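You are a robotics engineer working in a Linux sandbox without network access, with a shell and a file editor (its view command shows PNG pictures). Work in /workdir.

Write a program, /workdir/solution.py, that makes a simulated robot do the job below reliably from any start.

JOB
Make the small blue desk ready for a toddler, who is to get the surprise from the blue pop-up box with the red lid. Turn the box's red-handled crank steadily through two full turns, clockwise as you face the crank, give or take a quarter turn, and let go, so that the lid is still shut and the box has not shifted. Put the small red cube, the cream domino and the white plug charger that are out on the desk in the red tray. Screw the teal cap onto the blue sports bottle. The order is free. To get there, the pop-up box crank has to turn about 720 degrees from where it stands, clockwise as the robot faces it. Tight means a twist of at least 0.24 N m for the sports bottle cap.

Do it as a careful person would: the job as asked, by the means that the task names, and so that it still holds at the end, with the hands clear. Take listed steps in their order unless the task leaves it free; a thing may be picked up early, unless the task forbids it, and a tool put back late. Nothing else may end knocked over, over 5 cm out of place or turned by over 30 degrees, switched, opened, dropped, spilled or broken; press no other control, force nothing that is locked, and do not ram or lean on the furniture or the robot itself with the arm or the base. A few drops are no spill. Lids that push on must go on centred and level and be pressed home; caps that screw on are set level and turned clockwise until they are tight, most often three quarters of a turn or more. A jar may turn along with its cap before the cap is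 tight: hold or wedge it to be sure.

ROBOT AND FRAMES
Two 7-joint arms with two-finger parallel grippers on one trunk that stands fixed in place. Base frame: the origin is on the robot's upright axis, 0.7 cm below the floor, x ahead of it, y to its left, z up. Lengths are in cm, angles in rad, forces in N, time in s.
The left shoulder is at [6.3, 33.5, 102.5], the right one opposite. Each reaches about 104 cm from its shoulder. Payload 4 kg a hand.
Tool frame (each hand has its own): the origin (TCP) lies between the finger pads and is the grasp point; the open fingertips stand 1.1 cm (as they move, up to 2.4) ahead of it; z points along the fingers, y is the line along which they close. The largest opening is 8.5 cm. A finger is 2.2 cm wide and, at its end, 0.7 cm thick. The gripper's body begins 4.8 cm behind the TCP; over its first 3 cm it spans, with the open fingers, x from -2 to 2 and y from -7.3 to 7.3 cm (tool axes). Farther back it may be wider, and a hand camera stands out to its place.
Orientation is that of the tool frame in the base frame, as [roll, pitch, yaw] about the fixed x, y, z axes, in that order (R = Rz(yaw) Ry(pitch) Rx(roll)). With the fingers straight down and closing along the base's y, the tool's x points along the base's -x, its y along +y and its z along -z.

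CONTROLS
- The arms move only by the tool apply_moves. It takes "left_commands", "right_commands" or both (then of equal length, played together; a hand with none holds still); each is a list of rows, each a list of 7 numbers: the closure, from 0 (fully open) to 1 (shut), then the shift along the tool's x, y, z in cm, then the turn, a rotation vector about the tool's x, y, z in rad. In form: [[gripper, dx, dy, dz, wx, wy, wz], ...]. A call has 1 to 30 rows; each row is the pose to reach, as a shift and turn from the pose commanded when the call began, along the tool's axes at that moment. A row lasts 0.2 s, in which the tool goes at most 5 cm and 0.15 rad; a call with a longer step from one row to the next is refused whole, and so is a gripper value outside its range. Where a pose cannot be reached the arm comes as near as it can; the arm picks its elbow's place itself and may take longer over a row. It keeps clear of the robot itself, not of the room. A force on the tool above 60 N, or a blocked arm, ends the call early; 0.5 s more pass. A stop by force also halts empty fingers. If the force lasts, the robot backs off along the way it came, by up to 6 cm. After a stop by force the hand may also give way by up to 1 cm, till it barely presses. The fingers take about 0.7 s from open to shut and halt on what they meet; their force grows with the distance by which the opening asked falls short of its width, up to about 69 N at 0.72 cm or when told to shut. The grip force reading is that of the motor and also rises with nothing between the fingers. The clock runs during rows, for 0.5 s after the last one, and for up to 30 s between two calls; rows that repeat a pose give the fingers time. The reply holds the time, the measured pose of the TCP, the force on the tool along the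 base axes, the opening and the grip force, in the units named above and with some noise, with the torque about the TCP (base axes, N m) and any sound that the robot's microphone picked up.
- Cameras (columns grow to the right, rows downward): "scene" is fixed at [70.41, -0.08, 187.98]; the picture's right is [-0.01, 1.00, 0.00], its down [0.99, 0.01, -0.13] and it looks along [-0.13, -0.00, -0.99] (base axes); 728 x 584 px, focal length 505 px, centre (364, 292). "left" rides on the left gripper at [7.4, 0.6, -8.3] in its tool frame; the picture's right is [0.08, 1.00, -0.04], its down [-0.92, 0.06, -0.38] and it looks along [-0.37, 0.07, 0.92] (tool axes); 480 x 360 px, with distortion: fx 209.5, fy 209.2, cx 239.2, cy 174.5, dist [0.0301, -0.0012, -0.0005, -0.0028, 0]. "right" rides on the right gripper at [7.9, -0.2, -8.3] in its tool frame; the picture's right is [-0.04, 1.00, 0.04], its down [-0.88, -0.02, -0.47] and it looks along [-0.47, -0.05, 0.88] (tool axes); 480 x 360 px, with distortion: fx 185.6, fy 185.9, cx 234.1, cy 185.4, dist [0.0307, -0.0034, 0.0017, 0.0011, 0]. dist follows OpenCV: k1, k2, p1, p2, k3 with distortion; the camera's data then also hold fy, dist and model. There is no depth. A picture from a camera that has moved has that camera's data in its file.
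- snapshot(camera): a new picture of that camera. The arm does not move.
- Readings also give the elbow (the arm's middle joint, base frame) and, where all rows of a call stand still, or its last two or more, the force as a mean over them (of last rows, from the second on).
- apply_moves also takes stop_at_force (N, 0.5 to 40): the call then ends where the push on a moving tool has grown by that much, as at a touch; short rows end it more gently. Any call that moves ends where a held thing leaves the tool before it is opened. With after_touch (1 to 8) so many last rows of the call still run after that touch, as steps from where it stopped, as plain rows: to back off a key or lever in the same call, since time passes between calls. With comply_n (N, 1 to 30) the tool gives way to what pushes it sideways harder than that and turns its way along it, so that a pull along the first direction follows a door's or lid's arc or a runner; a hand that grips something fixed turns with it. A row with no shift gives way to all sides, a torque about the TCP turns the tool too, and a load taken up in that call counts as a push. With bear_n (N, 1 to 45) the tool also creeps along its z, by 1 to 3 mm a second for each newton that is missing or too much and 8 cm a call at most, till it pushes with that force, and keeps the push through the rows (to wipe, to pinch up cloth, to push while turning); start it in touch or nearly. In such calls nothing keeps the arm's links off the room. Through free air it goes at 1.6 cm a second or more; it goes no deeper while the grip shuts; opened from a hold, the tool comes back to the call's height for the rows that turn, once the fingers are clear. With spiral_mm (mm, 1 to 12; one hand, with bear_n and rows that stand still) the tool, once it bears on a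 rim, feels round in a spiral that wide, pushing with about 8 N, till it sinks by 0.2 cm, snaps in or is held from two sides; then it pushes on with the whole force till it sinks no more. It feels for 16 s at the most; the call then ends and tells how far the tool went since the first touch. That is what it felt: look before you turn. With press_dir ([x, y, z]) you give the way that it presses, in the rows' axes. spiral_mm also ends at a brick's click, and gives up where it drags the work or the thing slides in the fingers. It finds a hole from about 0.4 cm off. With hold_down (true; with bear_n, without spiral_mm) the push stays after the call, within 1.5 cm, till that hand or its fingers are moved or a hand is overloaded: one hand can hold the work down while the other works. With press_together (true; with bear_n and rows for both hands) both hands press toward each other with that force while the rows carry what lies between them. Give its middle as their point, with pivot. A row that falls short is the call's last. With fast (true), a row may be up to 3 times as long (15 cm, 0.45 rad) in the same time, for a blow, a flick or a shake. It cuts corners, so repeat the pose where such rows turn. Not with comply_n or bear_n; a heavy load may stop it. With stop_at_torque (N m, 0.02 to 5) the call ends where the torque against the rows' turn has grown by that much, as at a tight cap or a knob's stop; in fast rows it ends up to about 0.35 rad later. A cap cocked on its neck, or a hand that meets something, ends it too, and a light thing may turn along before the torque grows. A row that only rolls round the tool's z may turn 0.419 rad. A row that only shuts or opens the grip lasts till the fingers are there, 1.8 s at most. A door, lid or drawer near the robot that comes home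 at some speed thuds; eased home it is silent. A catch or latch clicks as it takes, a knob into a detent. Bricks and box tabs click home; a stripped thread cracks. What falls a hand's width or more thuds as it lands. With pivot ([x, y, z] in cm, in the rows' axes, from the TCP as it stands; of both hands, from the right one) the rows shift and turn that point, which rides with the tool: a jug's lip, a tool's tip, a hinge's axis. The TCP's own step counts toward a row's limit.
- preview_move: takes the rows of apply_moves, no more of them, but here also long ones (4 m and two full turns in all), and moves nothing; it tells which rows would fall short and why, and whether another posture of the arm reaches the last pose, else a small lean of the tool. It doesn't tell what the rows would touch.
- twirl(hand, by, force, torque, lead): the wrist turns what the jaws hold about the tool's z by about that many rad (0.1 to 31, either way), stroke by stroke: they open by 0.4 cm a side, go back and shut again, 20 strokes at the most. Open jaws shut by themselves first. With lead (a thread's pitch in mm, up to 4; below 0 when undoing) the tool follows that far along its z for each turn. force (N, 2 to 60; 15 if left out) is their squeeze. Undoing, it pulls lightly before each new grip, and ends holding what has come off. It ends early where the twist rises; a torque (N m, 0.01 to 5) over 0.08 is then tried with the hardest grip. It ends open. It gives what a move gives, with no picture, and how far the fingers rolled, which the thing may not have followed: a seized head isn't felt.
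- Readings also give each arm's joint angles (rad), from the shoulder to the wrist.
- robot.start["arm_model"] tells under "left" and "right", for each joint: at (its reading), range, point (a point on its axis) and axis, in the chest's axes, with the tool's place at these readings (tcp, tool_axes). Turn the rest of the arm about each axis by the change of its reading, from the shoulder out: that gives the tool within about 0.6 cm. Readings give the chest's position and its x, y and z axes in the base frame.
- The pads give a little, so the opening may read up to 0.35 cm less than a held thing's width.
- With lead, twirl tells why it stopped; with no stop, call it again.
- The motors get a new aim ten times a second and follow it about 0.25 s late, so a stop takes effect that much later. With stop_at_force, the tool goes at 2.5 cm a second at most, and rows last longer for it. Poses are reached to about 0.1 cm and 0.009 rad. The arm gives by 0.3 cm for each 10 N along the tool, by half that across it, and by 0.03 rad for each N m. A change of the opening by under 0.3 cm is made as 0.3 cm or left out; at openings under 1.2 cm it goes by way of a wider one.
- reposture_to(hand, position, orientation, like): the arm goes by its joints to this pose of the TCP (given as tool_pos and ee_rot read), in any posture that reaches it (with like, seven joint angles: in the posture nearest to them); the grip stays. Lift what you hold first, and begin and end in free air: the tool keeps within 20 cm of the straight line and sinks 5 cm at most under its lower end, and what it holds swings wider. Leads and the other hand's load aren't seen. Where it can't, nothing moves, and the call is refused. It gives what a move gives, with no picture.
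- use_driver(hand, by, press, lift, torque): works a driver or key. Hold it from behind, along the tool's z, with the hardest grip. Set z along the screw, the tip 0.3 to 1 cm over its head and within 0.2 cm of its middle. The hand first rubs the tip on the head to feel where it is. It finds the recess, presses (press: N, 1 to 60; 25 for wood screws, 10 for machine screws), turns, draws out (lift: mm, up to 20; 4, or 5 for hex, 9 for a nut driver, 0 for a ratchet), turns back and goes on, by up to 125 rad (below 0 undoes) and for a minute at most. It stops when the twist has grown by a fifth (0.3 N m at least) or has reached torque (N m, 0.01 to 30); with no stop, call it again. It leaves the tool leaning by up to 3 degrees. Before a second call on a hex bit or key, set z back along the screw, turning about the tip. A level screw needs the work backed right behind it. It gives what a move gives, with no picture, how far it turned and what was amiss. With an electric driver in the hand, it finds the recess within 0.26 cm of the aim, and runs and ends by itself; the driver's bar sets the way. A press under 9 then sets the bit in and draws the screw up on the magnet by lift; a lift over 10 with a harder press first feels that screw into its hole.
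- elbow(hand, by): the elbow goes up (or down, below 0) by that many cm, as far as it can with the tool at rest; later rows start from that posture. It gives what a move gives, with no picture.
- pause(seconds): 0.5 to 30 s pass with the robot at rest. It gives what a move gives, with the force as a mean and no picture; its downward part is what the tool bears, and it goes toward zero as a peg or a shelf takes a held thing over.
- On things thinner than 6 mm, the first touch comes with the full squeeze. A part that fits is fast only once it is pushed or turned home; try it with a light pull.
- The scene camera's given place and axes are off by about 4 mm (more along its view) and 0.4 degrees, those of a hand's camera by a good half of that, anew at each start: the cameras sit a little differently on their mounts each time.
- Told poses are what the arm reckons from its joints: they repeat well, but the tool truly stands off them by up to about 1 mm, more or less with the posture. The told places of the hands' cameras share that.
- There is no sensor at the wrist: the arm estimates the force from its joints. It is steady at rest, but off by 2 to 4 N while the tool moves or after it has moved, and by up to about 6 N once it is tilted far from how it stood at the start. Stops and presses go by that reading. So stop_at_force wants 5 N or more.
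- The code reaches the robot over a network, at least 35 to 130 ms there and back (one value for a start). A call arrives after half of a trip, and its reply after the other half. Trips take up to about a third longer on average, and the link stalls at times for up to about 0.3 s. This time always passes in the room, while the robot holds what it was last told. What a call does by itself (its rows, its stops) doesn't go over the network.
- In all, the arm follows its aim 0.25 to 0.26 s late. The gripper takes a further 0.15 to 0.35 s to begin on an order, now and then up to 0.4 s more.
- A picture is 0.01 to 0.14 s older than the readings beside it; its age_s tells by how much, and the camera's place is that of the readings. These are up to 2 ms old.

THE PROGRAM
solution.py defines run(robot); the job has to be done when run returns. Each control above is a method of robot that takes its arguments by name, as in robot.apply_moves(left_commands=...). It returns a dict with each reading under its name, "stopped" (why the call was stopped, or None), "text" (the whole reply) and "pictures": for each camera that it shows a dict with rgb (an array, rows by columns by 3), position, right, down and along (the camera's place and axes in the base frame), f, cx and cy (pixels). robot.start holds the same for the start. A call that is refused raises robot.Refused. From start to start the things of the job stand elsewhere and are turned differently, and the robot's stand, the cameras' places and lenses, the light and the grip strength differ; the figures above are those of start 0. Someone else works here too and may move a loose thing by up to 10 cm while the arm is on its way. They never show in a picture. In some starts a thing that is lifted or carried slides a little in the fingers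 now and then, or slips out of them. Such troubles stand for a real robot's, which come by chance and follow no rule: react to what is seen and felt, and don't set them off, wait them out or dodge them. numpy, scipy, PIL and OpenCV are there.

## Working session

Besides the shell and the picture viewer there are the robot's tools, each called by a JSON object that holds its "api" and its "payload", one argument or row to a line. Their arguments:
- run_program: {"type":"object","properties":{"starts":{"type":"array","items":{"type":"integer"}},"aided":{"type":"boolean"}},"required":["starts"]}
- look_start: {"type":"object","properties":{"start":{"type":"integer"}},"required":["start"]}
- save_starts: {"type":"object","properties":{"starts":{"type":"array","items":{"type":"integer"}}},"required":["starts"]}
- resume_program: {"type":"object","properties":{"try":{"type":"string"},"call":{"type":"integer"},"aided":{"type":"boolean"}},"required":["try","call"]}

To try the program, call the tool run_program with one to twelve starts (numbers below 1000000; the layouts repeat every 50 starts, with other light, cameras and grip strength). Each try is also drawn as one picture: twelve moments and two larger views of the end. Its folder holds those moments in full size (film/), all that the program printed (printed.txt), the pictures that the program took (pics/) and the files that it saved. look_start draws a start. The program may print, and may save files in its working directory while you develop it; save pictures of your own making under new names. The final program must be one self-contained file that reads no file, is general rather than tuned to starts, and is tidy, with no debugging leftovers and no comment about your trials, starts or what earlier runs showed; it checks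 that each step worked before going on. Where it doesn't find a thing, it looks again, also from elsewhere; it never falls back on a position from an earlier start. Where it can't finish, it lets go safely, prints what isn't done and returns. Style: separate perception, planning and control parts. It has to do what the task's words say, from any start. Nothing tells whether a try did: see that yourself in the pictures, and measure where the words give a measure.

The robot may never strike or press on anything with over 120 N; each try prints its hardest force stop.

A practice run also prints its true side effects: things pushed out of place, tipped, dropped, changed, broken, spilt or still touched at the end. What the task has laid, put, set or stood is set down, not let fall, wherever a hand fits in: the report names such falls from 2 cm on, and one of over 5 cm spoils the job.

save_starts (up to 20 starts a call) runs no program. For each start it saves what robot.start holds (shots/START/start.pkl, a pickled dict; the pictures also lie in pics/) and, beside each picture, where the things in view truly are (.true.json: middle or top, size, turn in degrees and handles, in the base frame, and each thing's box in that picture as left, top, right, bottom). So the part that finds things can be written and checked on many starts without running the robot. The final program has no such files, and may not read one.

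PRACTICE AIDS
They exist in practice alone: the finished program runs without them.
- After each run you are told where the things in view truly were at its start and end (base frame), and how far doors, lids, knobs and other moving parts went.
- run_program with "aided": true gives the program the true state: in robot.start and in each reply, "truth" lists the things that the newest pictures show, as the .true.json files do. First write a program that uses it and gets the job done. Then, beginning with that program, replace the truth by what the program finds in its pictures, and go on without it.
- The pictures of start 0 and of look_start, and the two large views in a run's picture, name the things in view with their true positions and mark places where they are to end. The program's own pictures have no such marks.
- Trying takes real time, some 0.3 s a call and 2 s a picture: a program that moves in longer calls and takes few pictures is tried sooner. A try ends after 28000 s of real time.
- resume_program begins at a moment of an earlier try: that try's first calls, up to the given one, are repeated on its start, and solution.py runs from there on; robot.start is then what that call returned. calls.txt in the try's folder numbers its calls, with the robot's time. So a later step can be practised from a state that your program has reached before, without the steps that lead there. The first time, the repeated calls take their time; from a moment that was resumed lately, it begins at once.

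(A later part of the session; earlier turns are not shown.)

```bash
cd /workdir && ls && wc -l src/* && ls runs | tail -20
```

```text
dev
pics
runs
shots
solution.py
src
start0
tab.py
v
worlds
worlds2
   452 src/a_geometry.py
   722 src/b_perception.py
   786 src/c_planning.py
   189 src/d_control.py
   703 src/e_job.py
  2852 total
031_start31
031_start32
031_start33
031_start34
031_start35
031_start36
031_start37
032_start30
032_start80
033_start130
033_start30
033_start80
034_start163
034_start165
034_start168
034_start30
034_start31
034_start33
034_start35
034_start82
```

```bash
cd /workdir && cat src/c_planning.py | sed -n 1,520p
```

```text
# =============================================================================
# Planning: reach, clearance, grasps and paths
# =============================================================================

SIDES = {"left": 1.0, "right": -1.0}
UPPER_ARM, FOREARM, HAND_LENGTH = 42.1, 31.4, 31.0
NEAREST_WRIST, FARTHEST_WRIST = 26.5, 72.0
FULL_OPENING = 8.5
FINGER_HALF_WIDTH, FINGER_THICKNESS = 1.1, 0.75
LOOK_DISTANCE = 8.0
CARRY_HEIGHT = 3.2
THIN = 1.5
SIDE_GRIP_TILT = 80 * DEG
CAP_GRIP_TILTS = np.array([25, 35, 45, 52, 60]) * DEG
CAP_LIFT = 4.0
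FIRST_TURN = 35 * DEG


def other_side(side):
    return "left" if side == "right" else "right"


def shoulder(side):
    return np.array([6.3, 33.5 * SIDES[side], 102.5])


def outward(side, point):
    return bearing(point - shoulder(side))


def wrist_of(pose):
    return pose.p - HAND_LENGTH * pose.axes[:, 2]


def tip_lead(opening):
    """How far the fingertips stand ahead of the TCP; they close along an arc."""
    return np.sqrt(5.715 ** 2 - (opening / 2 - 0.5) ** 2) * 0.93 - 2.9


def lowest_tip(pose, opening):
    """The height of the lowest corner of the fingertips."""
    return pose.p[2] + pose.axes[2, 2] * tip_lead(opening) - FINGER_HALF_WIDTH * abs(pose.axes[2, 0])


@lru_cache(maxsize=None)
def _hand_balls(opening):
    tip, half = tip_lead(opening), opening / 2
    balls = []
    for side in (-1, 1):
        for back in np.linspace(0.3, 3.6, 6):
            r = 0.33 + 0.08 * back
            balls += [(x * (1.15 - r), side * (half + r), tip - back, r) for x in (-1, 0, 1)]
        links = [((half + 2.2, tip - 5.6), (5.6 + 0.1 * opening, tip - 10.6), 0.95),
                 ((half + 0.8, tip - 4.5), (1.3, -7.7), 0.8)]
        for start, end, r in links:
            balls += [(x * (2 - r), side * y, z, r)
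                      for y, z in np.linspace(start, end, 5) for x in (-1, 1)]
        balls += [(7.7, side * 0.9, -9.6, 1.9)]
        balls += [(5.4, side * 2.2, z, 2.6) for z in (-13.5, -16.5)]
    balls += [(0, y, -6.8, 2.0) for y in (-1.8, 0, 1.8)]
    balls += [(0, 0, z, 4.0) for z in (-11, -13.5)]
    balls += [(x, y, -8.7, 1.2) for x, y in product((-3.4, 0, 3.4), repeat=2) if x or y]
    balls += [(x, y, z, 1.9) for x, y, z in product((-2.9, 2.9), (-2.9, 2.9), (-11, -14))]
    balls += [(0, 0, z, 4.9) for z in np.linspace(-17, -HAND_LENGTH, 5)]
    balls = np.array(balls)
    return Balls(balls[:, :3], balls[:, 3])


def hand_balls(opening):
    """Fingers, gripper, camera and wrist in tool axes."""
    return _hand_balls(round(float(min(opening, FULL_OPENING)), 1))


def loaded_hand(opening, pose, solid):
    """The hand together with a solid that it has gripped at pose."""
    skin = pose.to_tool(solid.skin())
    return hand_balls(opening).joined(Balls(skin, np.zeros(len(skin))))


def elbow_up(side, wrist):
    """Azimuth, shoulder pitch and elbow bend that put the wrist there."""
    reach = wrist - shoulder(side)
    span = np.clip(np.linalg.norm(reach), UPPER_ARM - FOREARM + 1, UPPER_ARM + FOREARM - 0.01)
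    lift = np.arccos((UPPER_ARM ** 2 + span ** 2 - FOREARM ** 2) / (2 * UPPER_ARM * span))
    bend = np.arccos((span ** 2 - UPPER_ARM ** 2 - FOREARM ** 2) / (2 * UPPER_ARM * FOREARM))
    return bearing(reach), np.arctan2(np.hypot(*reach[:2]), reach[2]) - lift, bend


def posture(side, pose):
    """Joint angles for a pose, with the elbow up and the wrist least twisted."""
    azimuth, pitch, bend = elbow_up(side, wrist_of(pose))
    forearm = yaw_matrix(azimuth) @ turn_about((0, 1, 0), pitch + bend)
    m = forearm.T @ pose.axes @ yaw_matrix(np.pi)
    roll, spin = np.arctan2(m[1, 2], m[0, 2]), np.arctan2(m[2, 1], -m[2, 0])
    flex = np.arccos(np.clip(m[2, 2], -1, 1))
    if abs(roll) + abs(spin) > np.pi:
        roll, flex, spin = wrap(roll + np.pi), -flex, wrap(spin + np.pi)
    sign = SIDES[side]
    return np.array([-sign * azimuth, pitch, 0.0, bend, sign * roll, flex, sign * spin])


def strain(side, pose):
    """How awkward a pose is for an arm: about 0 if easy, infinite if out of reach."""
    wrist = wrist_of(pose)
    span = np.linalg.norm(wrist - shoulder(side))
    trunk = min(apart(wrist, shoulder(each)) for each in SIDES)
    if not NEAREST_WRIST <= span <= FARTHEST_WRIST or (trunk < 16 and wrist[2] < 120):
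        return np.inf
    roll, flex, spin = np.abs(posture(side, pose)[4:])
    if flex > 1.95 or spin > 2.7:
        return np.inf
    return (max(0, span - 67) / 4 + max(0, 33 - span) / 5 + max(0, 24 - trunk) / 8
            + 3 * max(0, flex - 1.6) + max(0, spin - 1.6) + 0.1 * (roll + spin))


def elbow_of(side, pose):
    azimuth, pitch, _ = elbow_up(side, wrist_of(pose))
    return shoulder(side) + UPPER_ARM * (heading(azimuth) * np.sin(pitch) + UP * np.cos(pitch))


def arm_balls(side, poses, hand):
    """Hand and forearm at these poses, in the base frame."""
    centres = []
    for pose in poses:
        centres += [pose.to_base(hand.centres), np.linspace(wrist_of(pose), elbow_of(side, pose), 7)]
    return Balls(np.vstack(centres), np.tile(np.r_[hand.radii, [5.5] * 7], len(poses)))


def clearances(side, poses, hand, obstacles):
    """The gap between the arm and the nearest obstacle at each pose."""
    arm = arm_balls(side, poses, hand)
    gaps = np.min([each.distance(arm.centres) for each in obstacles], axis=0) - arm.radii
    return gaps.reshape(len(poses), -1).min(axis=1)


def clearance(side, poses, hand, obstacles):
    return float(clearances(side, poses, hand, obstacles).min())


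def by_cost(options):
    """Pairs of (cost, plan) in order, leaving out impossible ones."""
    return sorted((each for each in options if np.isfinite(each[0])), key=lambda each: each[0])


def cheapest_first(options):
    return [plan for _, plan in by_cost(options)]


def rest_pose(side, target):
    """A pose in front of the desk from which the hand's camera looks at target."""
    place = np.array([38.0, 30.0 * SIDES[side] + 0.5 * target[1], 117.0])
    return Pose(place, hand_axes(0.7 * bearing(target - place), 52 * DEG))


def straight_wrist_pose(side):
    """A pose in front of the shoulder from which the wrist can bend either way."""
    return Pose(shoulder(side) + (44.0, 0.0, 21.0), hand_axes(0.0, 75 * DEG))


def ready_pose(side, pose, desk, obstacles):
    """A pose of the same attitude in free air on the arm's own side, where it can change its posture."""
    options = []
    for x, y, z in product((35, 45, 55, 62), (15, 25, 35, 45), (42, 50)):
        ready = Pose(np.array([x, y * SIDES[side] + 0.3 * desk.foot[1], desk.top[2] + z]), pose.axes)
        change = np.abs(posture(side, ready) - posture(side, pose)).max()
        gap = clearance(side, [ready], hand_balls(FULL_OPENING), obstacles)
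        options.append((strain(side, ready) + change + 0.2 * max(0, 15 - gap), ready))
    return min(options, key=lambda each: each[0])[1]


def lookout_poses(world):
    """Poses over the desk from which to see behind the tall things."""
    depth, width, height = world.desk.size
    for along, across in product((-0.25, 0.05), (-0.3, 0.0, 0.3)):
        place = world.desk.to_base((along * depth, across * width, height + 37))
        options = []
        for side, tilt in product(SIDES, (25 * DEG, 40 * DEG, 55 * DEG)):
            pose = Pose(place, hand_axes(outward(side, place), tilt))
            if clearance(side, [pose], hand_balls(FULL_OPENING), world.obstacles()) > 2:
                options.append((strain(side, pose) + tilt + apart(place, shoulder(side)) / 50, (side, pose)))
        yield from cheapest_first(options)[:1]


def halfway_round(side, start, goal):
    """A pose between two others whose wrist keeps well away from the shoulder."""
    axes = start.axes @ Rotation.from_rotvec(start.turn_to(goal) / 2).as_matrix()
    wrist = (wrist_of(start) + wrist_of(goal)) / 2
    wrist = wrist + heading(outward(side, wrist)) * max(0, 32 - apart(wrist, shoulder(side)))
    pose = Pose(wrist + HAND_LENGTH * axes[:, 2], axes)
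    is_backward = abs(wrap(pose.azimuth - outward(side, pose.p))) > 2.2
    return pose.swung(pose.p, np.pi) if is_backward else pose


def within_reach(side, pose):
    """The pose, drawn in on the level as far as the arm needs."""
    wrist = wrist_of(pose)
    most = np.sqrt(max(FARTHEST_WRIST ** 2 - (wrist[2] - shoulder(side)[2]) ** 2, 0))
    return pose.shifted(heading(outward(side, wrist)) * min(0, most - apart(wrist, shoulder(side))))


def candidate_ways(side, start, goal, desk, lift_cost):
    """Ways from start to goal, straight, by a detour or at a greater height; short and low ones first."""
    depth, width, height = desk.size
    halfway = halfway_round(side, start, goal)
    vias = [None, halfway.p, (start.p + goal.p) / 2]
    vias += [desk.to_base((u * depth, v * width, 0))
             for u, v in product((-0.5, -0.3, -0.1, 0.1, 0.25), np.linspace(-0.45, 0.45, 7))]
    low, high = sorted((start.p[2], goal.p[2]))
    levels = [None] + [z for z in high + np.array([0, 2, 4, 7, 12, 18, 26, 34]) if z < height + 56]
    options = []
    for via, level in product(vias, levels):
        way = [start, goal]
        if level is not None:
            way[1:1] = [within_reach(side, Pose(at_height(pose.p, level), pose.axes)) for pose in (start, goal)]
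        if via is not None:
            way.insert(len(way) // 2, Pose(at_height(via, level or (low + high) / 2), halfway.axes))
        length = sum(np.linalg.norm(b.p - a.p) for a, b in zip(way, way[1:]))
        lift = (level or high) - high
        over_edge = 0 if via is None else max(0, desk.flat_distance(via) + 4)
        options.append((length + lift_cost * (lift + over_edge) + 2 * (via is not None), way))
    return cheapest_first(options)


def routes(side, start, goal, hand, obstacles, desk, is_low):
    """Clear ways from start to goal as lists of poses; roomy ones come first, and low ones if asked."""
    margin, lift_cost = (1.2, 4.0) if is_low else (2.5, 0.0)
    at_ends = clearances(side, [start, goal], hand, obstacles)

    def keeps(gap, poses):
        from_ends = cdist([pose.p[:2] for pose in poses], [start.p[:2], goal.p[:2]])
        wanted = np.minimum((at_ends - 0.3 + 0.15 * from_ends).min(axis=1), gap)
        return (clearances(side, poses, hand, obstacles) > wanted).all()

    narrow = []
    for way in candidate_ways(side, start, goal, desk, lift_cost):
        poses = interpolate(way, 2.0, 0.12)
        spans = np.linalg.norm([wrist_of(pose) - shoulder(side) for pose in poses], axis=1)
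        if spans.min() < NEAREST_WRIST - 1 or spans.max() > FARTHEST_WRIST + 0.7 or not keeps(0.5, poses[::5]):
            continue
        if keeps(margin, poses):
            yield way[1:]
        elif keeps(0.5, poses):
            narrow.append(way[1:])
    yield from narrow


def escape(side, pose, hand, obstacles):
    """The end of the freest short way out of a tight place; None if the hand is free already."""
    if clearance(side, [pose], hand, obstacles) > 1.2:
        return None
    ends = [pose.shifted(-6 * pose.axes[:, 2]), pose.raised(6), backed_off(pose, 6)]
    return max(ends, key=lambda end: clearances(side, interpolate([pose, end], 1.0, 1.0), hand, obstacles).sum()
               - min(strain(side, end), 20))


# --- Small things into the tray ----------------------------------------------

class Grasp(NamedTuple):
    """Fingers that come askew meet the thing at an opening that exceeds its width by excess."""
    side: str
    pose: Pose
    above: Pose
    opening: float
    width: float
    skew: float = 0.0
    excess: float = 0.0


def pinch_pose(body, azimuth, tilt, lean, width, opening):
    """The pose at which the pads close on the middle of a small block."""
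    height = body.size[2]
    gap = 0.12 if height < THIN else 0.3 * height
    tip_height = (gap * (1 - 1.5 * abs(lean)) * np.cos(tilt) ** 2 + FINGER_HALF_WIDTH * abs(np.sin(tilt))
                  + opening / 2 * abs(np.sin(lean)))
    rise = height / 2 - tip_height
    ahead = np.tan(tilt) * rise if rise >= 0 or tilt == 0 else np.clip(-rise / np.tan(tilt), -0.8, 0.8)
    axes = hand_axes(azimuth, tilt, lean)
    tip = body.foot + UP * tip_height + heading(azimuth) * ahead
    return Pose(tip - axes[:, 2] * tip_lead(width), axes)


def item_grasps(world, item):
    """Clear grasps of a small thing with their costs.

    Where room is short the fingers may come askew; the thing then turns as they close.
    """
    obstacles = world.obstacles(item.name)
    tall = [each for each in obstacles if each.size[2] > 5]
    tilts = np.array([0, -7, 15, -15, 30, -30, 42, 54]) * DEG
    leans = np.array([0] if item.body.size[2] < THIN else [0, 7, -7, 14, -14, 21, -21]) * DEG
    skews = np.array([0, 16, -16, 30, -30]) * DEG
    options = []
    for skew, side, quarter, tilt, lean, spare in product(skews, SIDES, range(4), tilts, leans, (2.0, 1.1)):
        length, width = np.roll(item.body.size[:2], quarter)
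        opening = width * np.cos(skew) + min(length, 3.5) * abs(np.sin(skew)) + spare
        jams = abs(np.tan(skew)) > 0.6 * length / width - 0.02
        misses = opening * abs(np.sin(lean)) > 0.62 * item.body.size[2]
        if jams or misses or opening > FULL_OPENING or (item.pins and quarter % 2):
            continue
        body = item.turned(skew).body
        pose = pinch_pose(body, body.yaw + quarter * np.pi / 2, tilt, lean, width, opening)
        above = pose.shifted(-LOOK_DISTANCE * pose.axes[:, 2])
        effort = strain(side, pose)
        if np.isfinite(effort):
            effort = max(effort, strain(side, above), strain(side, pose.raised(4)))
        if not np.isfinite(effort):
            continue
        way = interpolate([above, pose, pose.raised(4)], 2.0, 1.0)
        gap = clearance(side, [above] + way, hand_balls(opening), obstacles)
        closing = hand_balls(width).joined(hand_balls((width + opening) / 2))
        if gap < 0.15 or clearance(side, [pose], closing, obstacles) < 0:
            continue
        sight = np.linspace(above.to_base(np.array([7.7, 0, -8.3])), body.top, 15)
        hidden = min(each.distance(sight).min() for each in tall) < 1.5
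        cost = (effort + 1.2 * abs(tilt) + 0.5 * (tilt < 0) + 10 * abs(lean) + 7 * abs(skew) + 2 * hidden
                + 2.5 * max(0, 1.3 - gap) + (2 - spare) + 0.3 * max(0, width - length))
        options.append((cost, Grasp(side, pose, above, opening, width, skew, opening - spare - width)))
    return by_cost(options)


def freeing_shifts(world, item):
    """Clear straight ways on which a thing slides away from the tall things, each with the room at its end."""
    obstacles, whole = world.obstacles(item.name), item.whole
    tall = [each for each in obstacles if each.size[2] > 5]

    def room(shift):
        return np.min([each.distance(circle(whole.middle + shift, 7)) for each in tall], axis=0).mean()

    for angle, far in product(np.arange(0, 360, 22.5) * DEG, (3.0, 6.0, 10.0)):
        shift = far * heading(world.box.yaw + angle)
        track = np.vstack([whole.skin() + shift * share for share in np.linspace(0.1, 1, 10)])
        if (room(shift) > room(0) + 0.4 and world.desk.flat_distance(track).max() < -2
                and min(each.distance(track).min() for each in obstacles) > 0.3):
            yield shift, room(shift)


class Slide(NamedTuple):
    """Shut fingertips go from start to end, either behind a thing or pressing on its top."""
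    side: str
    start: Pose
    end: Pose
    is_on_top: bool

    @property
    def way(self):
        return [self.start.raised(4), self.start, self.end, self.end.raised(4)]


def touching(point, axes):
    """The pose at which the lowest part of the shut fingertips is at point."""
    corner = -np.sign(axes[2, :2].round(2)) * (FINGER_HALF_WIDTH, FINGER_THICKNESS)
    return Pose(point - axes @ (*corner, tip_lead(0)), axes)


def slide_strokes(world, item):
    """Where fingertips can touch a thing to free it: a cost, the point, their shift and whether it is on top.

    A top is pressed near its trailing edge, so that the thing doesn't roll.
    """
    whole = item.whole
    aside = max(circle(whole.top, 0.25 * min(whole.size[:2])), key=world.box.body.distance) - whole.top
    for shift, room in freeing_shifts(world, item):
        along, gain = shift / np.linalg.norm(shift), 0.8 * min(room, 8)
        behind = np.abs(whole.to_own(whole.foot + along)) @ whole.size / 2 + 1.8
        yield -gain, whole.foot - along * behind + UP * 0.25, shift + 0.9 * along, False
        trailing = item.body.top - along * 0.3 * min(whole.size)
        yield 1.0 - gain, trailing, shift, True
        yield 2.5 - gain, trailing + aside - along * (aside @ along), shift, True


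def plan_slides(world, item):
    """Ways to slide a hemmed-in thing to where there is more room: the best from behind and from the top."""
    obstacles, shut = world.obstacles(item.name), hand_balls(0)
    strokes, options = list(slide_strokes(world, item)), {False: [], True: []}
    for side, swing, tilt, spin in product(SIDES, np.arange(-135, 136, 7.5), (0, 15, 30, 45, 56, 64, 70), (0, -90, 90)):
        axes = hand_axes(world.box.yaw + swing * DEG, tilt * DEG) @ yaw_matrix(spin * DEG)
        if clearance(side, [touching(item.body.top, axes)], shut, obstacles) < -2:
            continue
        for cost, point, shift, is_on_top in strokes:
            slide = Slide(side, touching(point, axes), touching(point + shift, axes), is_on_top)
            under = [world.desk] if is_on_top else [world.desk, item.whole]
            if np.isinf(strain(side, slide.start)) or clearance(side, [slide.start], shut, obstacles + under) < 0.15:
                continue
            gap = clearance(side, slide.way[:1] + interpolate(slide.way, 2.5, 1.0), shut, obstacles)
            if gap > 0.15:
                effort = max(strain(side, pose) for pose in slide.way)
                options[is_on_top].append((cost + effort + 2 * axes[2, 2] + 2 * max(0, 1.3 - gap), slide))
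    return cheapest_first(best for kind in options.values() for best in by_cost(kind)[:1])


def moved_with(pose, solid, target):
    """Where the hand is once the solid that it took at pose stands as target."""
    return pose.swung(solid.foot, target.yaw - solid.yaw).shifted(target.foot - solid.foot)


def tray_spots(world, item, is_last):
    """Free places on the tray's floor with their costs; room is kept for the last thing, best in the middle."""
    inner, whole = world.tray.inner, item.whole
    others = [each.whole for each in world.items.values() if each.name != item.name]

    def room(points):
        return np.min([-inner.flat_distance(points) - 0.25] + [each.flat_distance(points) for each in others], axis=0)

    shares = np.array(list(product(np.linspace(-0.4, 0.4, 19), (0, -0.13, 0.13, -0.25, 0.25), (0,))))
    floor = inner.to_base(shares * inner.size)
    free, options = room(floor), []
    for index, turn in product(np.flatnonzero(free > min(whole.size[:2]) / 2), range(24)):
        spot = Solid(floor[index], whole.size, inner.yaw + turn * 15 * DEG)
        (along, across, _), skin = shares[index], spot.skin()
        gap = room(skin).min()
        if gap < 0.25:
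            continue
        free_middle = (np.sign(along) * inner.to_own(skin)[:, 0]).min() if along else -whole.size[0] / 2
        room_left = np.minimum(free, spot.flat_distance(floor)).max()
        overhang = max(0, world.desk.flat_distance(spot.foot) + 2)
        cost = 2 * max(0, 1.0 - gap) + abs(across) + overhang
        options.append((cost + (-0.2 * gap if is_last else 4 * max(0, 2.8 - room_left) - 0.5 * free_middle), spot))
    return by_cost(options)


def desk_spots(world, item):
    """Free places on the desk, nearer to the tray, where a thing can be gripped anew."""
    depth, width, height = world.desk.size
    obstacles = world.obstacles(item.name)
    options = []
    for u, v in product(np.linspace(-0.35, 0.2, 6), np.linspace(-0.4, 0.4, 13)):
        foot = world.desk.to_base((u * depth, v * width, height))
        gap = min(each.distance(foot + UP) for each in obstacles)
        if gap > 6 and apart(foot, item.body.foot) > 6:
            cost = max(apart(foot, shoulder(side)) for side in SIDES) / 5 - min(gap, 10) / 2
            options += [(cost, Solid(foot, item.whole.size, turn * np.pi / 4)) for turn in range(8)]
    return by_cost(options)


def release_opening(width):
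    return width + 0.8


def set_down_poses(world, item, grasp, spots, count):
    """Up to count clear poses that set the gripped item on one of the spots, with their costs."""
    obstacles = world.obstacles(item.name)
    hand = hand_balls(release_opening(grasp.width))
    options = []
    for cost, spot in spots:
        if len(options) >= count and cost > options[count - 1][0]:
            break
        pose = moved_with(grasp.pose, item.whole, spot)
        effort = max(strain(grasp.side, pose), strain(grasp.side, pose.raised(5)))
        if np.isfinite(effort):
            gap = clearance(grasp.side, [pose.raised(z) for z in (0, 2.5, 5)], hand, obstacles)
            if gap > 0.15:
                options.append((cost + effort + 2.5 * max(0, 0.9 - gap), (pose, spot)))
                options.sort(key=lambda each: each[0])
    return options[:count]


def carry_height(world, item, grasp, goal):
    """How high over the desk the gripped item has to go on its way to goal; infinite if there is no way."""
    hand = loaded_hand(grasp.width, grasp.pose, item.whole)
    ways = routes(grasp.side, grasp.pose.raised(CARRY_HEIGHT), goal.raised(CARRY_HEIGHT), hand,
                  world.obstacles(item.name) + [world.desk], world.desk, is_low=True)
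    return next((max(pose.p[2] for pose in way) - grasp.pose.p[2] for way in ways), np.inf)


def useful_grasps(world, item, grasps, spots):
    """Those grasps of the item after which it can be carried to one of the spots, best first."""
    options = []
    for cost, grasp in grasps[:60]:
        if len(options) < 8:
            options += [(cost + more, (grasp, pose))
                        for more, (pose, _) in set_down_poses(world, item.turned(grasp.skew), grasp, spots, 1)]
    carried = ((cost + 0.1 * carry_height(world, item.turned(grasp.skew), grasp, pose), grasp)
               for cost, (grasp, pose) in by_cost(options))
    return cheapest_first(islice((each for each in carried if np.isfinite(each[0])), 3))


# --- The cap and the bottle --------------------------------------------------

def side_grip(centre, azimuth, tilt=SIDE_GRIP_TILT):
    return Pose(centre, hand_axes(azimuth, tilt))


def backed_off(pose, by):
    """The pose drawn back on the level, against the way that the fingers point."""
    return pose.shifted(-by * heading(pose.azimuth))


def cap_grasps(world, side):
    """Grasps of the cap's wall that keep the fingers off its spout, with their costs."""
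    cap, hand = world.cap, hand_balls(FULL_OPENING)
    obstacles = world.obstacles("cap", "bottle")
    options = []
    for swing, tilt in product(np.arange(-100, 101, 10) * DEG, CAP_GRIP_TILTS):
        azimuth = outward(side, cap.foot) + swing
        height = 0.35 + tip_lead(cap.width) * np.cos(tilt) + FINGER_HALF_WIDTH * np.sin(tilt)
        pose = backed_off(side_grip(cap.foot + UP * height, azimuth, tilt), 0.3)
        above = backed_off(pose, 3.5).raised(6.5)
        effort = max(strain(side, pose), strain(side, above))
        if not np.isfinite(effort):
            continue
        way = [above] + interpolate([above, pose], 1.5, 1.0)
        gap = clearance(side, way, hand, obstacles)
        spout_gap = min(clearance(side, way, hand, [cap.spout]),
                        clearance(side, [pose], hand_balls(cap.width), [cap.spout]))
        if gap > 0.5 and spout_gap > 0:
            cost = effort + max(0, 2 - gap) + 3 * max(0, 0.9 - spout_gap) + 2 * abs(tilt - 52 * DEG)
            options.append((cost, Grasp(side, pose, above, FULL_OPENING, cap.width)))
    return by_cost(options)


def neck_views(over):
    """Two poses from which the hand sees the neck past the cap that it holds over it."""
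    across, back = 4 * over.axes[:, 1], 6 + 9 * over.tilt
    return [backed_off(over, back).shifted(side * across).raised(0.5) for side in (-1, 1)]


def setting_way(over, bottle):
    """The poses through which the cap goes down onto the neck and makes its first turn."""
    return [over, over.raised(-3), over.raised(-3).swung(bottle.mouth, -FIRST_TURN)]
```

```bash
cd /workdir && cat src/c_planning.py | sed -n 520,790p
```

```text
def capping_poses(side, grip, cap, bottle, obstacles):
    """Poses, with their costs, that hold the cap as gripped 1 cm over the mouth with room for a first turn."""
    options = []
    for swing in np.arange(-30, 71, 10) * DEG:
        turn = outward(side, bottle.mouth) + swing - grip.azimuth
        over = grip.swung(cap.foot, turn).shifted(bottle.mouth + UP - cap.foot)
        way = neck_views(over) + setting_way(over, bottle)
        effort = max(strain(side, pose) for pose in way)
        if np.isfinite(effort):
            gap = clearance(side, way, hand_balls(FULL_OPENING), obstacles)
            if gap > 0.8:
                options.append((effort + max(0, 2.5 - gap) + 0.2 * abs(swing - FIRST_TURN), over))
    return by_cost(options)


def helix(pose, radius, depth):
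    """Poses that circle about pose while they sink by depth, a fifth of a cm a lap."""
    return [pose.shifted(radius * heading(2 * np.pi * sunk / 0.2) - UP * sunk)
            for sunk in np.arange(0, depth, 0.2 / 8)] + [pose.raised(-depth)]


def stroke_azimuths(side, centre, obstacles):
    """The longest clockwise run of azimuths at which a side grip of centre is possible."""
    best, run = [], []
    for swing in np.arange(70, -51, -10) * DEG:
        azimuth = outward(side, centre) + swing
        way_in = [backed_off(side_grip(centre, azimuth), by) for by in (0, 8)]
        if (max(strain(side, pose) for pose in way_in) < 1.5
                and clearance(side, way_in, hand_balls(FULL_OPENING), obstacles) > 1.2):
            run = run + [azimuth]
            best = max(best, run, key=len)
        else:
            run = []
    return best


def bottle_holds(world, side, bottle):
    """Poses at which side holds the bottle, each with the other hand's strokes and a cost."""
    obstacles = world.obstacles("cap", "bottle")
    hand, seated = hand_balls(FULL_OPENING), world.cap.seated_on(bottle)
    options = []
    for swing, tilt, share in product(np.array([0, -12, 12, -24]) * DEG,
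                                      (76 * DEG, 86 * DEG), (0.5, 0.6, 0.72)):
        centre = bottle.foot + UP * share * bottle.height
        pose = side_grip(centre, outward(side, centre) + swing * SIDES[side], tilt)
        way = [backed_off(pose, by) for by in (0, 3, 6, 9)]
        effort = max(strain(side, way[0]), strain(side, way[-1]))
        if effort > 1.3:
            continue
        gap = clearance(side, way, hand, obstacles + [world.desk])
        if gap < 1.5:
            continue
        strokes = stroke_azimuths(other_side(side), seated.wall.middle,
                                  obstacles + [arm_balls(side, [pose], hand)])
        if len(strokes) >= 3:
            cost = effort + 0.5 * max(0, 3 - gap) + 0.4 * max(0, 5 - len(strokes))
            spare = max(0, len(strokes) - 5) // 2
            options.append((cost, (pose, strokes[spare:spare + 5])))
    return by_cost(options)


def bottle_tracks(world, goal=None):
    """Clear tracks over the desk from the bottle's place to goal, or to all free places, with their lengths."""
    radius = Bottle.BOOT_WIDTH * world.bottle.height / 2
    obstacles = world.obstacles("bottle", "cap") if world.is_capped else world.obstacles("bottle")

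    def gaps(points):
        return np.min([each.distance(points + UP * 0.5) for each in obstacles], axis=0) - radius

    grid = level_grid(world.desk.grown(-radius - 1.5), world.level, 3.5).reshape(-1, 3)
    ends = [world.bottle.foot] if goal is None else [world.bottle.foot, at_height(goal, world.level)]
    places = np.vstack(ends + [grid[gaps(grid) > 2]])
    lengths = cdist(places, places)
    first, second = np.nonzero(np.triu(lengths < 25))
    along = gaps(np.linspace(places[first], places[second], 14))
    is_clear = along.min(axis=0) > np.minimum(1.5, np.minimum(along[0], along[-1]) - 0.1)
    legs = np.zeros_like(lengths)
    legs[first, second] = is_clear * (lengths[first, second] + 2)
    totals, before = dijkstra(legs, directed=False, indices=0, return_predecessors=True)
    options = []
    for index in range(len(places)) if goal is None else [1]:
        track = [index]
        while before[track[0]] >= 0:
            track.insert(0, before[track[0]])
        options.append((totals[index], places[track]))
    return by_cost(options)


def bottle_carries(world, track):
    """Hands with the side grips that take the bottle by its top along a track, best first."""
    obstacles, hand = world.obstacles("bottle", "cap"), hand_balls(FULL_OPENING)
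    top = world.cap.wall.middle if world.is_capped else world.bottle.mouth - UP
    options = []
    for side, swing in product(SIDES, np.arange(-30, 31, 10) * DEG):
        poses = [side_grip(at_height(place, top[2]), outward(side, top) + swing) for place in track]
        way = [backed_off(poses[0], 9), *poses, backed_off(poses[-1], 9)]
        effort = max(strain(side, pose) for pose in way)
        if np.isfinite(effort) and clearance(side, interpolate(way, 3.0, 1.0), hand, obstacles) > 1.5:
            options.append((effort + 0.3 * abs(swing), (side, poses)))
    return cheapest_first(options)


class CappingPlan(NamedTuple):
    """Side takes the cap with grasp, brings it over the mouth and turns it; the other hand holds the bottle.

    The bottle is held first, unless the hand that holds it would be in the way of fetching the cap.
    """
    side: str
    place: np.ndarray
    hold: Pose
    strokes: list
    grasp: Optional[Grasp] = None
    over: Optional[Pose] = None
    is_cap_first: bool = False


def has_cap_route(world, plan):
    """Whether the gripped cap can be brought to the bottle past the arm that holds it."""
    hand = loaded_hand(plan.grasp.width, plan.grasp.pose, world.cap.solids()[0])
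    obstacles = world.obstacles("cap") + [world.desk]
    if not plan.is_cap_first:
        obstacles.append(arm_balls(other_side(plan.side), [plan.hold], hand_balls(FULL_OPENING)))
    start, goal = plan.grasp.pose.raised(CAP_LIFT), neck_views(plan.over)[0]
    return any(routes(plan.side, start, goal, hand, obstacles, world.desk, is_low=True))


def capping_plans(world, side, grasps):
    """Ways, with their costs, in which side caps the bottle where it stands; grasps is None for a cap that is set."""
    place, holds = world.bottle.foot, bottle_holds(world, other_side(side), world.bottle)[:4]
    if grasps is None or not holds:
        return [(cost, CappingPlan(side, place, *hold)) for cost, hold in holds]
    hand, obstacles, options = hand_balls(FULL_OPENING), world.obstacles("cap", "bottle"), []

    def is_clear(grasp, others):
        return clearance(side, [grasp.pose, grasp.above], hand, others) > 1.5

    grasps = [each for each in grasps if world.is_capped or is_clear(each[1], world.bottle.solids())]
    for (cost, (hold, strokes)), tilt in product(holds, CAP_GRIP_TILTS):
        way_in = [backed_off(hold, by) for by in (0, 3, 6, 9)]
        holder = arm_balls(other_side(side), way_in[::3], hand)
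        passes_cap = world.is_capped or clearance(other_side(side), way_in, hand, world.cap.solids()) > 1.5
        alike = [each for each in grasps if np.isclose(each[1].pose.tilt, tilt)]
        beside = list(islice((each for each in alike if passes_cap and is_clear(each[1], [holder])), 1))
        for more, grasp in beside if beside or world.is_capped else alike[:1]:
            for last, over in capping_poses(side, grasp.pose, world.cap, world.bottle, obstacles + [holder])[:1]:
                plan = CappingPlan(side, place, hold, strokes, grasp, over, is_cap_first=not beside)
                options.append((cost + more + last + 4 * plan.is_cap_first, plan))
    return list(islice((each for each in by_cost(options)[:6] if has_cap_route(world, each[1])), 2))


def plan_capping(world, is_engaged):
    """Plans for capping the bottle, best first; a bottle on which the cap lies loose stays where it is."""
    grasps = {side: None if is_engaged else cap_grasps(world, side) for side in SIDES}
    least = {side: 0 if is_engaged else min((cost for cost, _ in grasps[side]), default=np.inf) for side in SIDES}
    tracks = bottle_tracks(world)[:1 if world.is_capped and not is_engaged else None]
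    options, best = [], np.inf
    for (length, track), side in product(tracks, SIDES):
        cost = 2 + length / 12 if length else 0
        if cost + least[side] + 1.2 < best and len(options) < 12:
            moved = replace(world)
            moved.stand_bottle(world.bottle.standing_at(track[-1]))
            plans = [(cost + more, plan) for more, plan in capping_plans(moved, side, grasps[side])]
            if plans and (not length or bottle_carries(world, track)):
                options += plans
                best = min(total for total, _ in options)
    return cheapest_first(options)


# --- The crank ---------------------------------------------------------------

class Cranking(NamedTuple):
    """Shut fingertips that push the handle round from behind.

    The handle doesn't spin on its arm, so a grip on it would drag the box along.
    The fingers keep their attitude: slant is their angle to the shaft, and roll
    turns the plane of that slant about the shaft, away from upright.
    """
    side: str
    slant: float
    roll: float
    RUN_UP, PACE = 30 * DEG, 9 * DEG

    def pose(self, box, angle):
        """Where the hand is when its fingertips have pushed the crank to angle."""
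        shaft = heading(box.yaw)
        rolled = turn_about(shaft, self.roll)
        up = rolled @ UP
        right = np.cross(shaft, up)
        sin, cos = np.sin(self.slant), np.cos(self.slant)
        length = box.HANDLE_LENGTH * box.edge
        overlap = 0.75 * length
        # Seen along the shaft, the part of the fingers beside the handle is a rectangle.
        low = -tip_lead(0) * sin - FINGER_HALF_WIDTH * cos
        high = -tip_lead(0) * sin + FINGER_HALF_WIDTH * cos + overlap * sin / cos
        half = FINGER_THICKNESS
        corners = np.array([(half, low), (-half, low), (-half, high), (half, high), (half, low)])
        # In each quarter turn the handle rolls round one corner and slides along the next side.
        own = (angle - self.roll) % (2 * np.pi)
        quarter = min(int(own / (np.pi / 2)), 3)
        share = own / (np.pi / 2) - quarter
        normal = (quarter + min(1, 2 * share)) * np.pi / 2
        touch = corners[quarter] + max(0, 2 * share - 1) * (corners[quarter + 1] - corners[quarter])
        across = (box.THROW * box.edge * np.array([np.sin(own), np.cos(own)]) - touch
                  - box.HANDLE_RADIUS * box.edge * np.array([np.cos(normal), -np.sin(normal)]))
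        depth = overlap - length / 2 - tip_lead(0) * cos - FINGER_HALF_WIDTH * sin
        return Pose(box.hub + shaft * depth + right * across[0] + up * across[1],
                    rolled @ hand_axes(box.yaw, np.pi / 2 - self.slant))

    def run(self, start, goal):
        """The angles for the rows of one call; short of the goal it ends where the fingers don't hide the handle."""
        angles = start + self.PACE * np.arange(1, 31)
        if angles[-1] >= goal:
            return np.append(angles[angles < goal], goal)
        return angles[:np.flatnonzero(np.sin(angles - self.roll) < 0)[-1] + 1]

    def lap(self, box):
        return [self.pose(box, box.crank - self.RUN_UP + angle) for angle in np.linspace(0, 2 * np.pi, 17)]

    def entry(self, box):
        """The pose in front of the crank from which the fingers go in behind the handle."""
        return self.pose(box, box.crank - self.RUN_UP).shifted(-4.5 * heading(box.yaw))

    def lookout(self, box):
        """The pose in front of the crank from which the hand sees the handle wherever it stands."""
        return self.entry(replace(box, crank=self.roll + 110 * DEG)).shifted(-3.5 * heading(box.yaw))


def lid_press(box, azimuth, tilt, back):
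    """The pose at which shut fingertips just touch the lid."""
    axes = hand_axes(azimuth, tilt)
    tip = box.lid_top + heading(box.yaw) * back + UP * FINGER_HALF_WIDTH * np.sin(tilt)
    return Pose(tip - axes[:, 2] * tip_lead(0), axes)


def plan_cranking(world):
    """Ways to crank with one hand, each with the other's (azimuth, tilt, back) on the lid."""
    box, shut = world.box, hand_balls(0)
    obstacles = world.obstacles("box")
    under_box = replace(world.desk, size=(*world.desk.size[:2], box.body.foot[2]))
    options = []
    for side, slant, roll in product(SIDES, (30 * DEG, 38 * DEG), np.linspace(-62.5, 62.5, 11) * DEG):
        cranking = Cranking(side, slant, roll)
        way = [cranking.lookout(box), cranking.entry(box)] + cranking.lap(box)
        effort = max(strain(side, pose) for pose in way)
        if not np.isfinite(effort):
            continue
        gap = clearance(side, way, shut, obstacles + [box.body, box.latch])
        over_desk = clearance(side, way, shut, [under_box])
        if gap < 0.8 or over_desk < 0:
            continue
        swept, holder, presses = arm_balls(side, way, shut), other_side(side), []
        for swing, tilt, back in product(np.arange(-60, 61, 30) * DEG, np.arange(0, 46, 15) * DEG, (0, 2.5)):
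            press = (outward(holder, box.lid_top) + swing, tilt, back)
            poses = [lid_press(box, *press).raised(z) for z in (0, 5)]
            more = max(strain(holder, pose) for pose in poses)
            if np.isfinite(more):
                room = clearance(holder, poses, shut, obstacles + [swept])
                if room > 1.5:
                    presses.append((more + tilt + 0.1 * back + 0.4 * max(0, 6 - room), press))
        for more, press in sorted(presses)[:2]:
            cost = effort + more + 2 * slant + 0.5 * abs(roll) + max(0, 1.5 - gap) + 2 * max(0, 0.5 - over_desk)
            options.append((cost, (cranking, press)))
    return cheapest_first(options)
```

```bash
cd /workdir && cat src/d_control.py
```

```text
# =============================================================================
# Control: moving an arm and feeling what happens
# =============================================================================

class Setback(Exception):
    """A step didn't work out; the job looks again and decides what to do."""


class OutOfReach(Setback):
    """The arm can't go where the plan wants it."""


class Link:
    """The robot together with its latest readings."""

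    def __init__(self, robot):
        self.robot = robot
        self.readings = robot.start

    def act(self, control, **arguments):
        """Run a control that gives readings; return why it stopped early, if it did."""
        try:
            self.readings = getattr(self.robot, control)(**arguments)
        except self.robot.Refused as refusal:
            raise Setback(f"the robot refused {control}: {refusal}") from None
        return self.readings["stopped"]

    def picture(self, camera):
        return self.robot.snapshot(camera=camera)["pictures"][camera]


class Arm:
    """One arm. Its aim is the pose last commanded, which differs from its pose while it presses."""
    MAX_ROWS = 30
    STIFFNESS = 9.0

    def __init__(self, link, side):
        self.link, self.side = link, side
        self.closure = 0.0
        self.load = self.taken_at = None
        self.aim = self.pose

    def reading(self, name):
        return np.array(self.link.readings[f"{self.side}_{name}"], float)

    @property
    def pose(self):
        return Pose(self.reading("tool_pos"), Rotation.from_euler("xyz", self.reading("ee_rot")).as_matrix())

    @property
    def opening(self):
        return float(self.reading("gripper_width"))

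    @property
    def is_gripping(self):
        return self.closure == 1.0 and self.opening > 0.3

    @property
    def hand(self):
        """The hand's shape in tool axes, with what it holds."""
        return hand_balls(self.opening) if self.load is None else self.load

    def balls(self):
        """Hand and forearm as they stand."""
        forearm = Balls(np.linspace(wrist_of(self.pose), self.reading("elbow"), 7), np.full(7, 5.5))
        return Balls(self.pose.to_base(self.hand.centres), self.hand.radii).joined(forearm)

    def _rows(self, poses):
        start, rows, before = self.aim, [], np.zeros(3)
        for pose in poses:
            turn = start.turn_to(pose)
            if np.linalg.norm(turn - before) > np.pi:
                turn *= 1 - 2 * np.pi / np.linalg.norm(turn)
            before = turn
            rows.append([self.closure, *start.to_tool(pose.p).tolist(), *turn.tolist()])
        return {f"{self.side}_commands": rows}

    def can_follow(self, poses):
        """Whether the arm reaches all these poses in turn, from its present posture."""
        way = interpolate([self.aim, *poses], 100.0, 0.8)[:self.MAX_ROWS]
        try:
            return "fall short" not in self.link.robot.preview_move(**self._rows(way))["text"]
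        except self.link.robot.Refused:
            return False

    def play(self, poses, **options):
        """One call with a row for each pose; returns why it stopped early, if it did."""
        stopped = self.link.act("apply_moves", **self._rows(poses), **options)
        self.aim = self.pose if stopped else poses[-1]
        if self.load is not None and (not self.is_gripping or "left the tool" in (stopped or "")):
            self.load = None
            raise Setback(f"the {self.side} hand lost what it held")
        return stopped

    def move(self, *poses, step=3.5, turn=0.12):
        """Go through poses in free air."""
        way = interpolate([self.aim, *poses], step, turn)
        for first in range(0, len(way), self.MAX_ROWS):
            stopped = self.play(way[first:first + self.MAX_ROWS])
            if stopped or np.linalg.norm(self.pose.p - self.aim.p) > 2.0:
                self.aim = self.pose
                if stopped:
                    raise Setback(f"the {self.side} hand was {stopped}")
                raise OutOfReach(f"the {self.side} hand fell short of its aim")
        self.aim = self.pose

    def settle(self, pose, step=2.0):
        """Go to pose and take out what is left of the error."""
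        for _ in range(3):
            self.move(pose, step=step)
            if np.linalg.norm(self.pose.p - pose.p) < 0.1 and np.linalg.norm(self.pose.turn_to(pose)) < 0.012:
                break

    def feel(self, *poses, force=8.0, step=0.5):
        """Go slowly through poses; True if something stopped the hand on the way."""
        way = interpolate([self.aim, *poses], step, 0.05)
        return any(self.play(way[first:first + self.MAX_ROWS], stop_at_force=force)
                   for first in range(0, len(way), self.MAX_ROWS))

    def lower_to(self, height):
        """Sink to that height, or until what the hand holds stands on something."""
        if self.pose.p[2] > height + 0.2:
            self.feel(self.pose.raised(height - self.pose.p[2]), step=0.25)

    @contextmanager
    def pressing_down(self, force):
        """Push down on what the hand touches for as long as the block lasts; an overload ends the push sooner."""
        down = (self.aim.axes.T @ -UP).tolist()
        self.play([self.aim] * 8, bear_n=force, press_dir=down, hold_down=True)
        try:
            yield
        finally:
            push = np.clip(self.reading("wrist_force")[2], 0, force)
            self.play([self.aim.raised(push / self.STIFFNESS)] * 2)
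            self.aim = self.pose

    def open_to(self, opening):
        self.load = None
        self.closure = float(np.clip(1 - opening / FULL_OPENING, 0, 1))
        for _ in range(2):
            if abs(self.opening - opening) > 0.2:
                self.play([self.aim])

    def grip(self, width, tolerance):
        """Shut the fingers; True if they halt at about that width."""
        self.closure = 1.0
        for _ in range(2):
            self.play([self.aim])
            if self.reading("grasp_force") > 20:
                break
        return abs(self.opening - width) < tolerance

    def carry(self, solid):
        """From now on the gripped solid counts as part of the hand."""
        self.load, self.taken_at = loaded_hand(self.opening, self.pose, solid), self.pose

    def is_twisted(self):
        """Whether the arm has wound itself away from its plain posture."""
        joints, plain = self.reading("joint angles"), posture(self.side, self.pose)
        return np.abs(joints - plain).max() > 0.6

    def raise_elbow(self):
        """Bring a sunken elbow back up, where the plans expect it."""
        if np.linalg.norm(self.reading("elbow") - elbow_of(self.side, self.pose)) > 9:
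            with suppress(Setback):
                self.link.act("elbow", hand=self.side, by=30)
            self.aim = self.pose

    def reposture(self, pose):
        """Go to a pose in free air by the joints, ending in the plain posture, if there is a way."""
        if not self._try_reposture(pose) and self._try_reposture(straight_wrist_pose(self.side)):
            self._try_reposture(pose)
        self.aim = self.pose

    def _try_reposture(self, pose):
        try:
            self.link.act("reposture_to", hand=self.side, position=pose.p.tolist(),
                          orientation=Rotation.from_matrix(pose.axes).as_euler("xyz").tolist(),
                          like=posture(self.side, pose).tolist())
        except Setback:
            return False
        return True


def twist_between(arm, holder):
    """The torque with which one hand turns clockwise, seen from above, against the other."""
    return float(arm.reading("ft_torque")[2] - holder.reading("ft_torque")[2]) / 2
```

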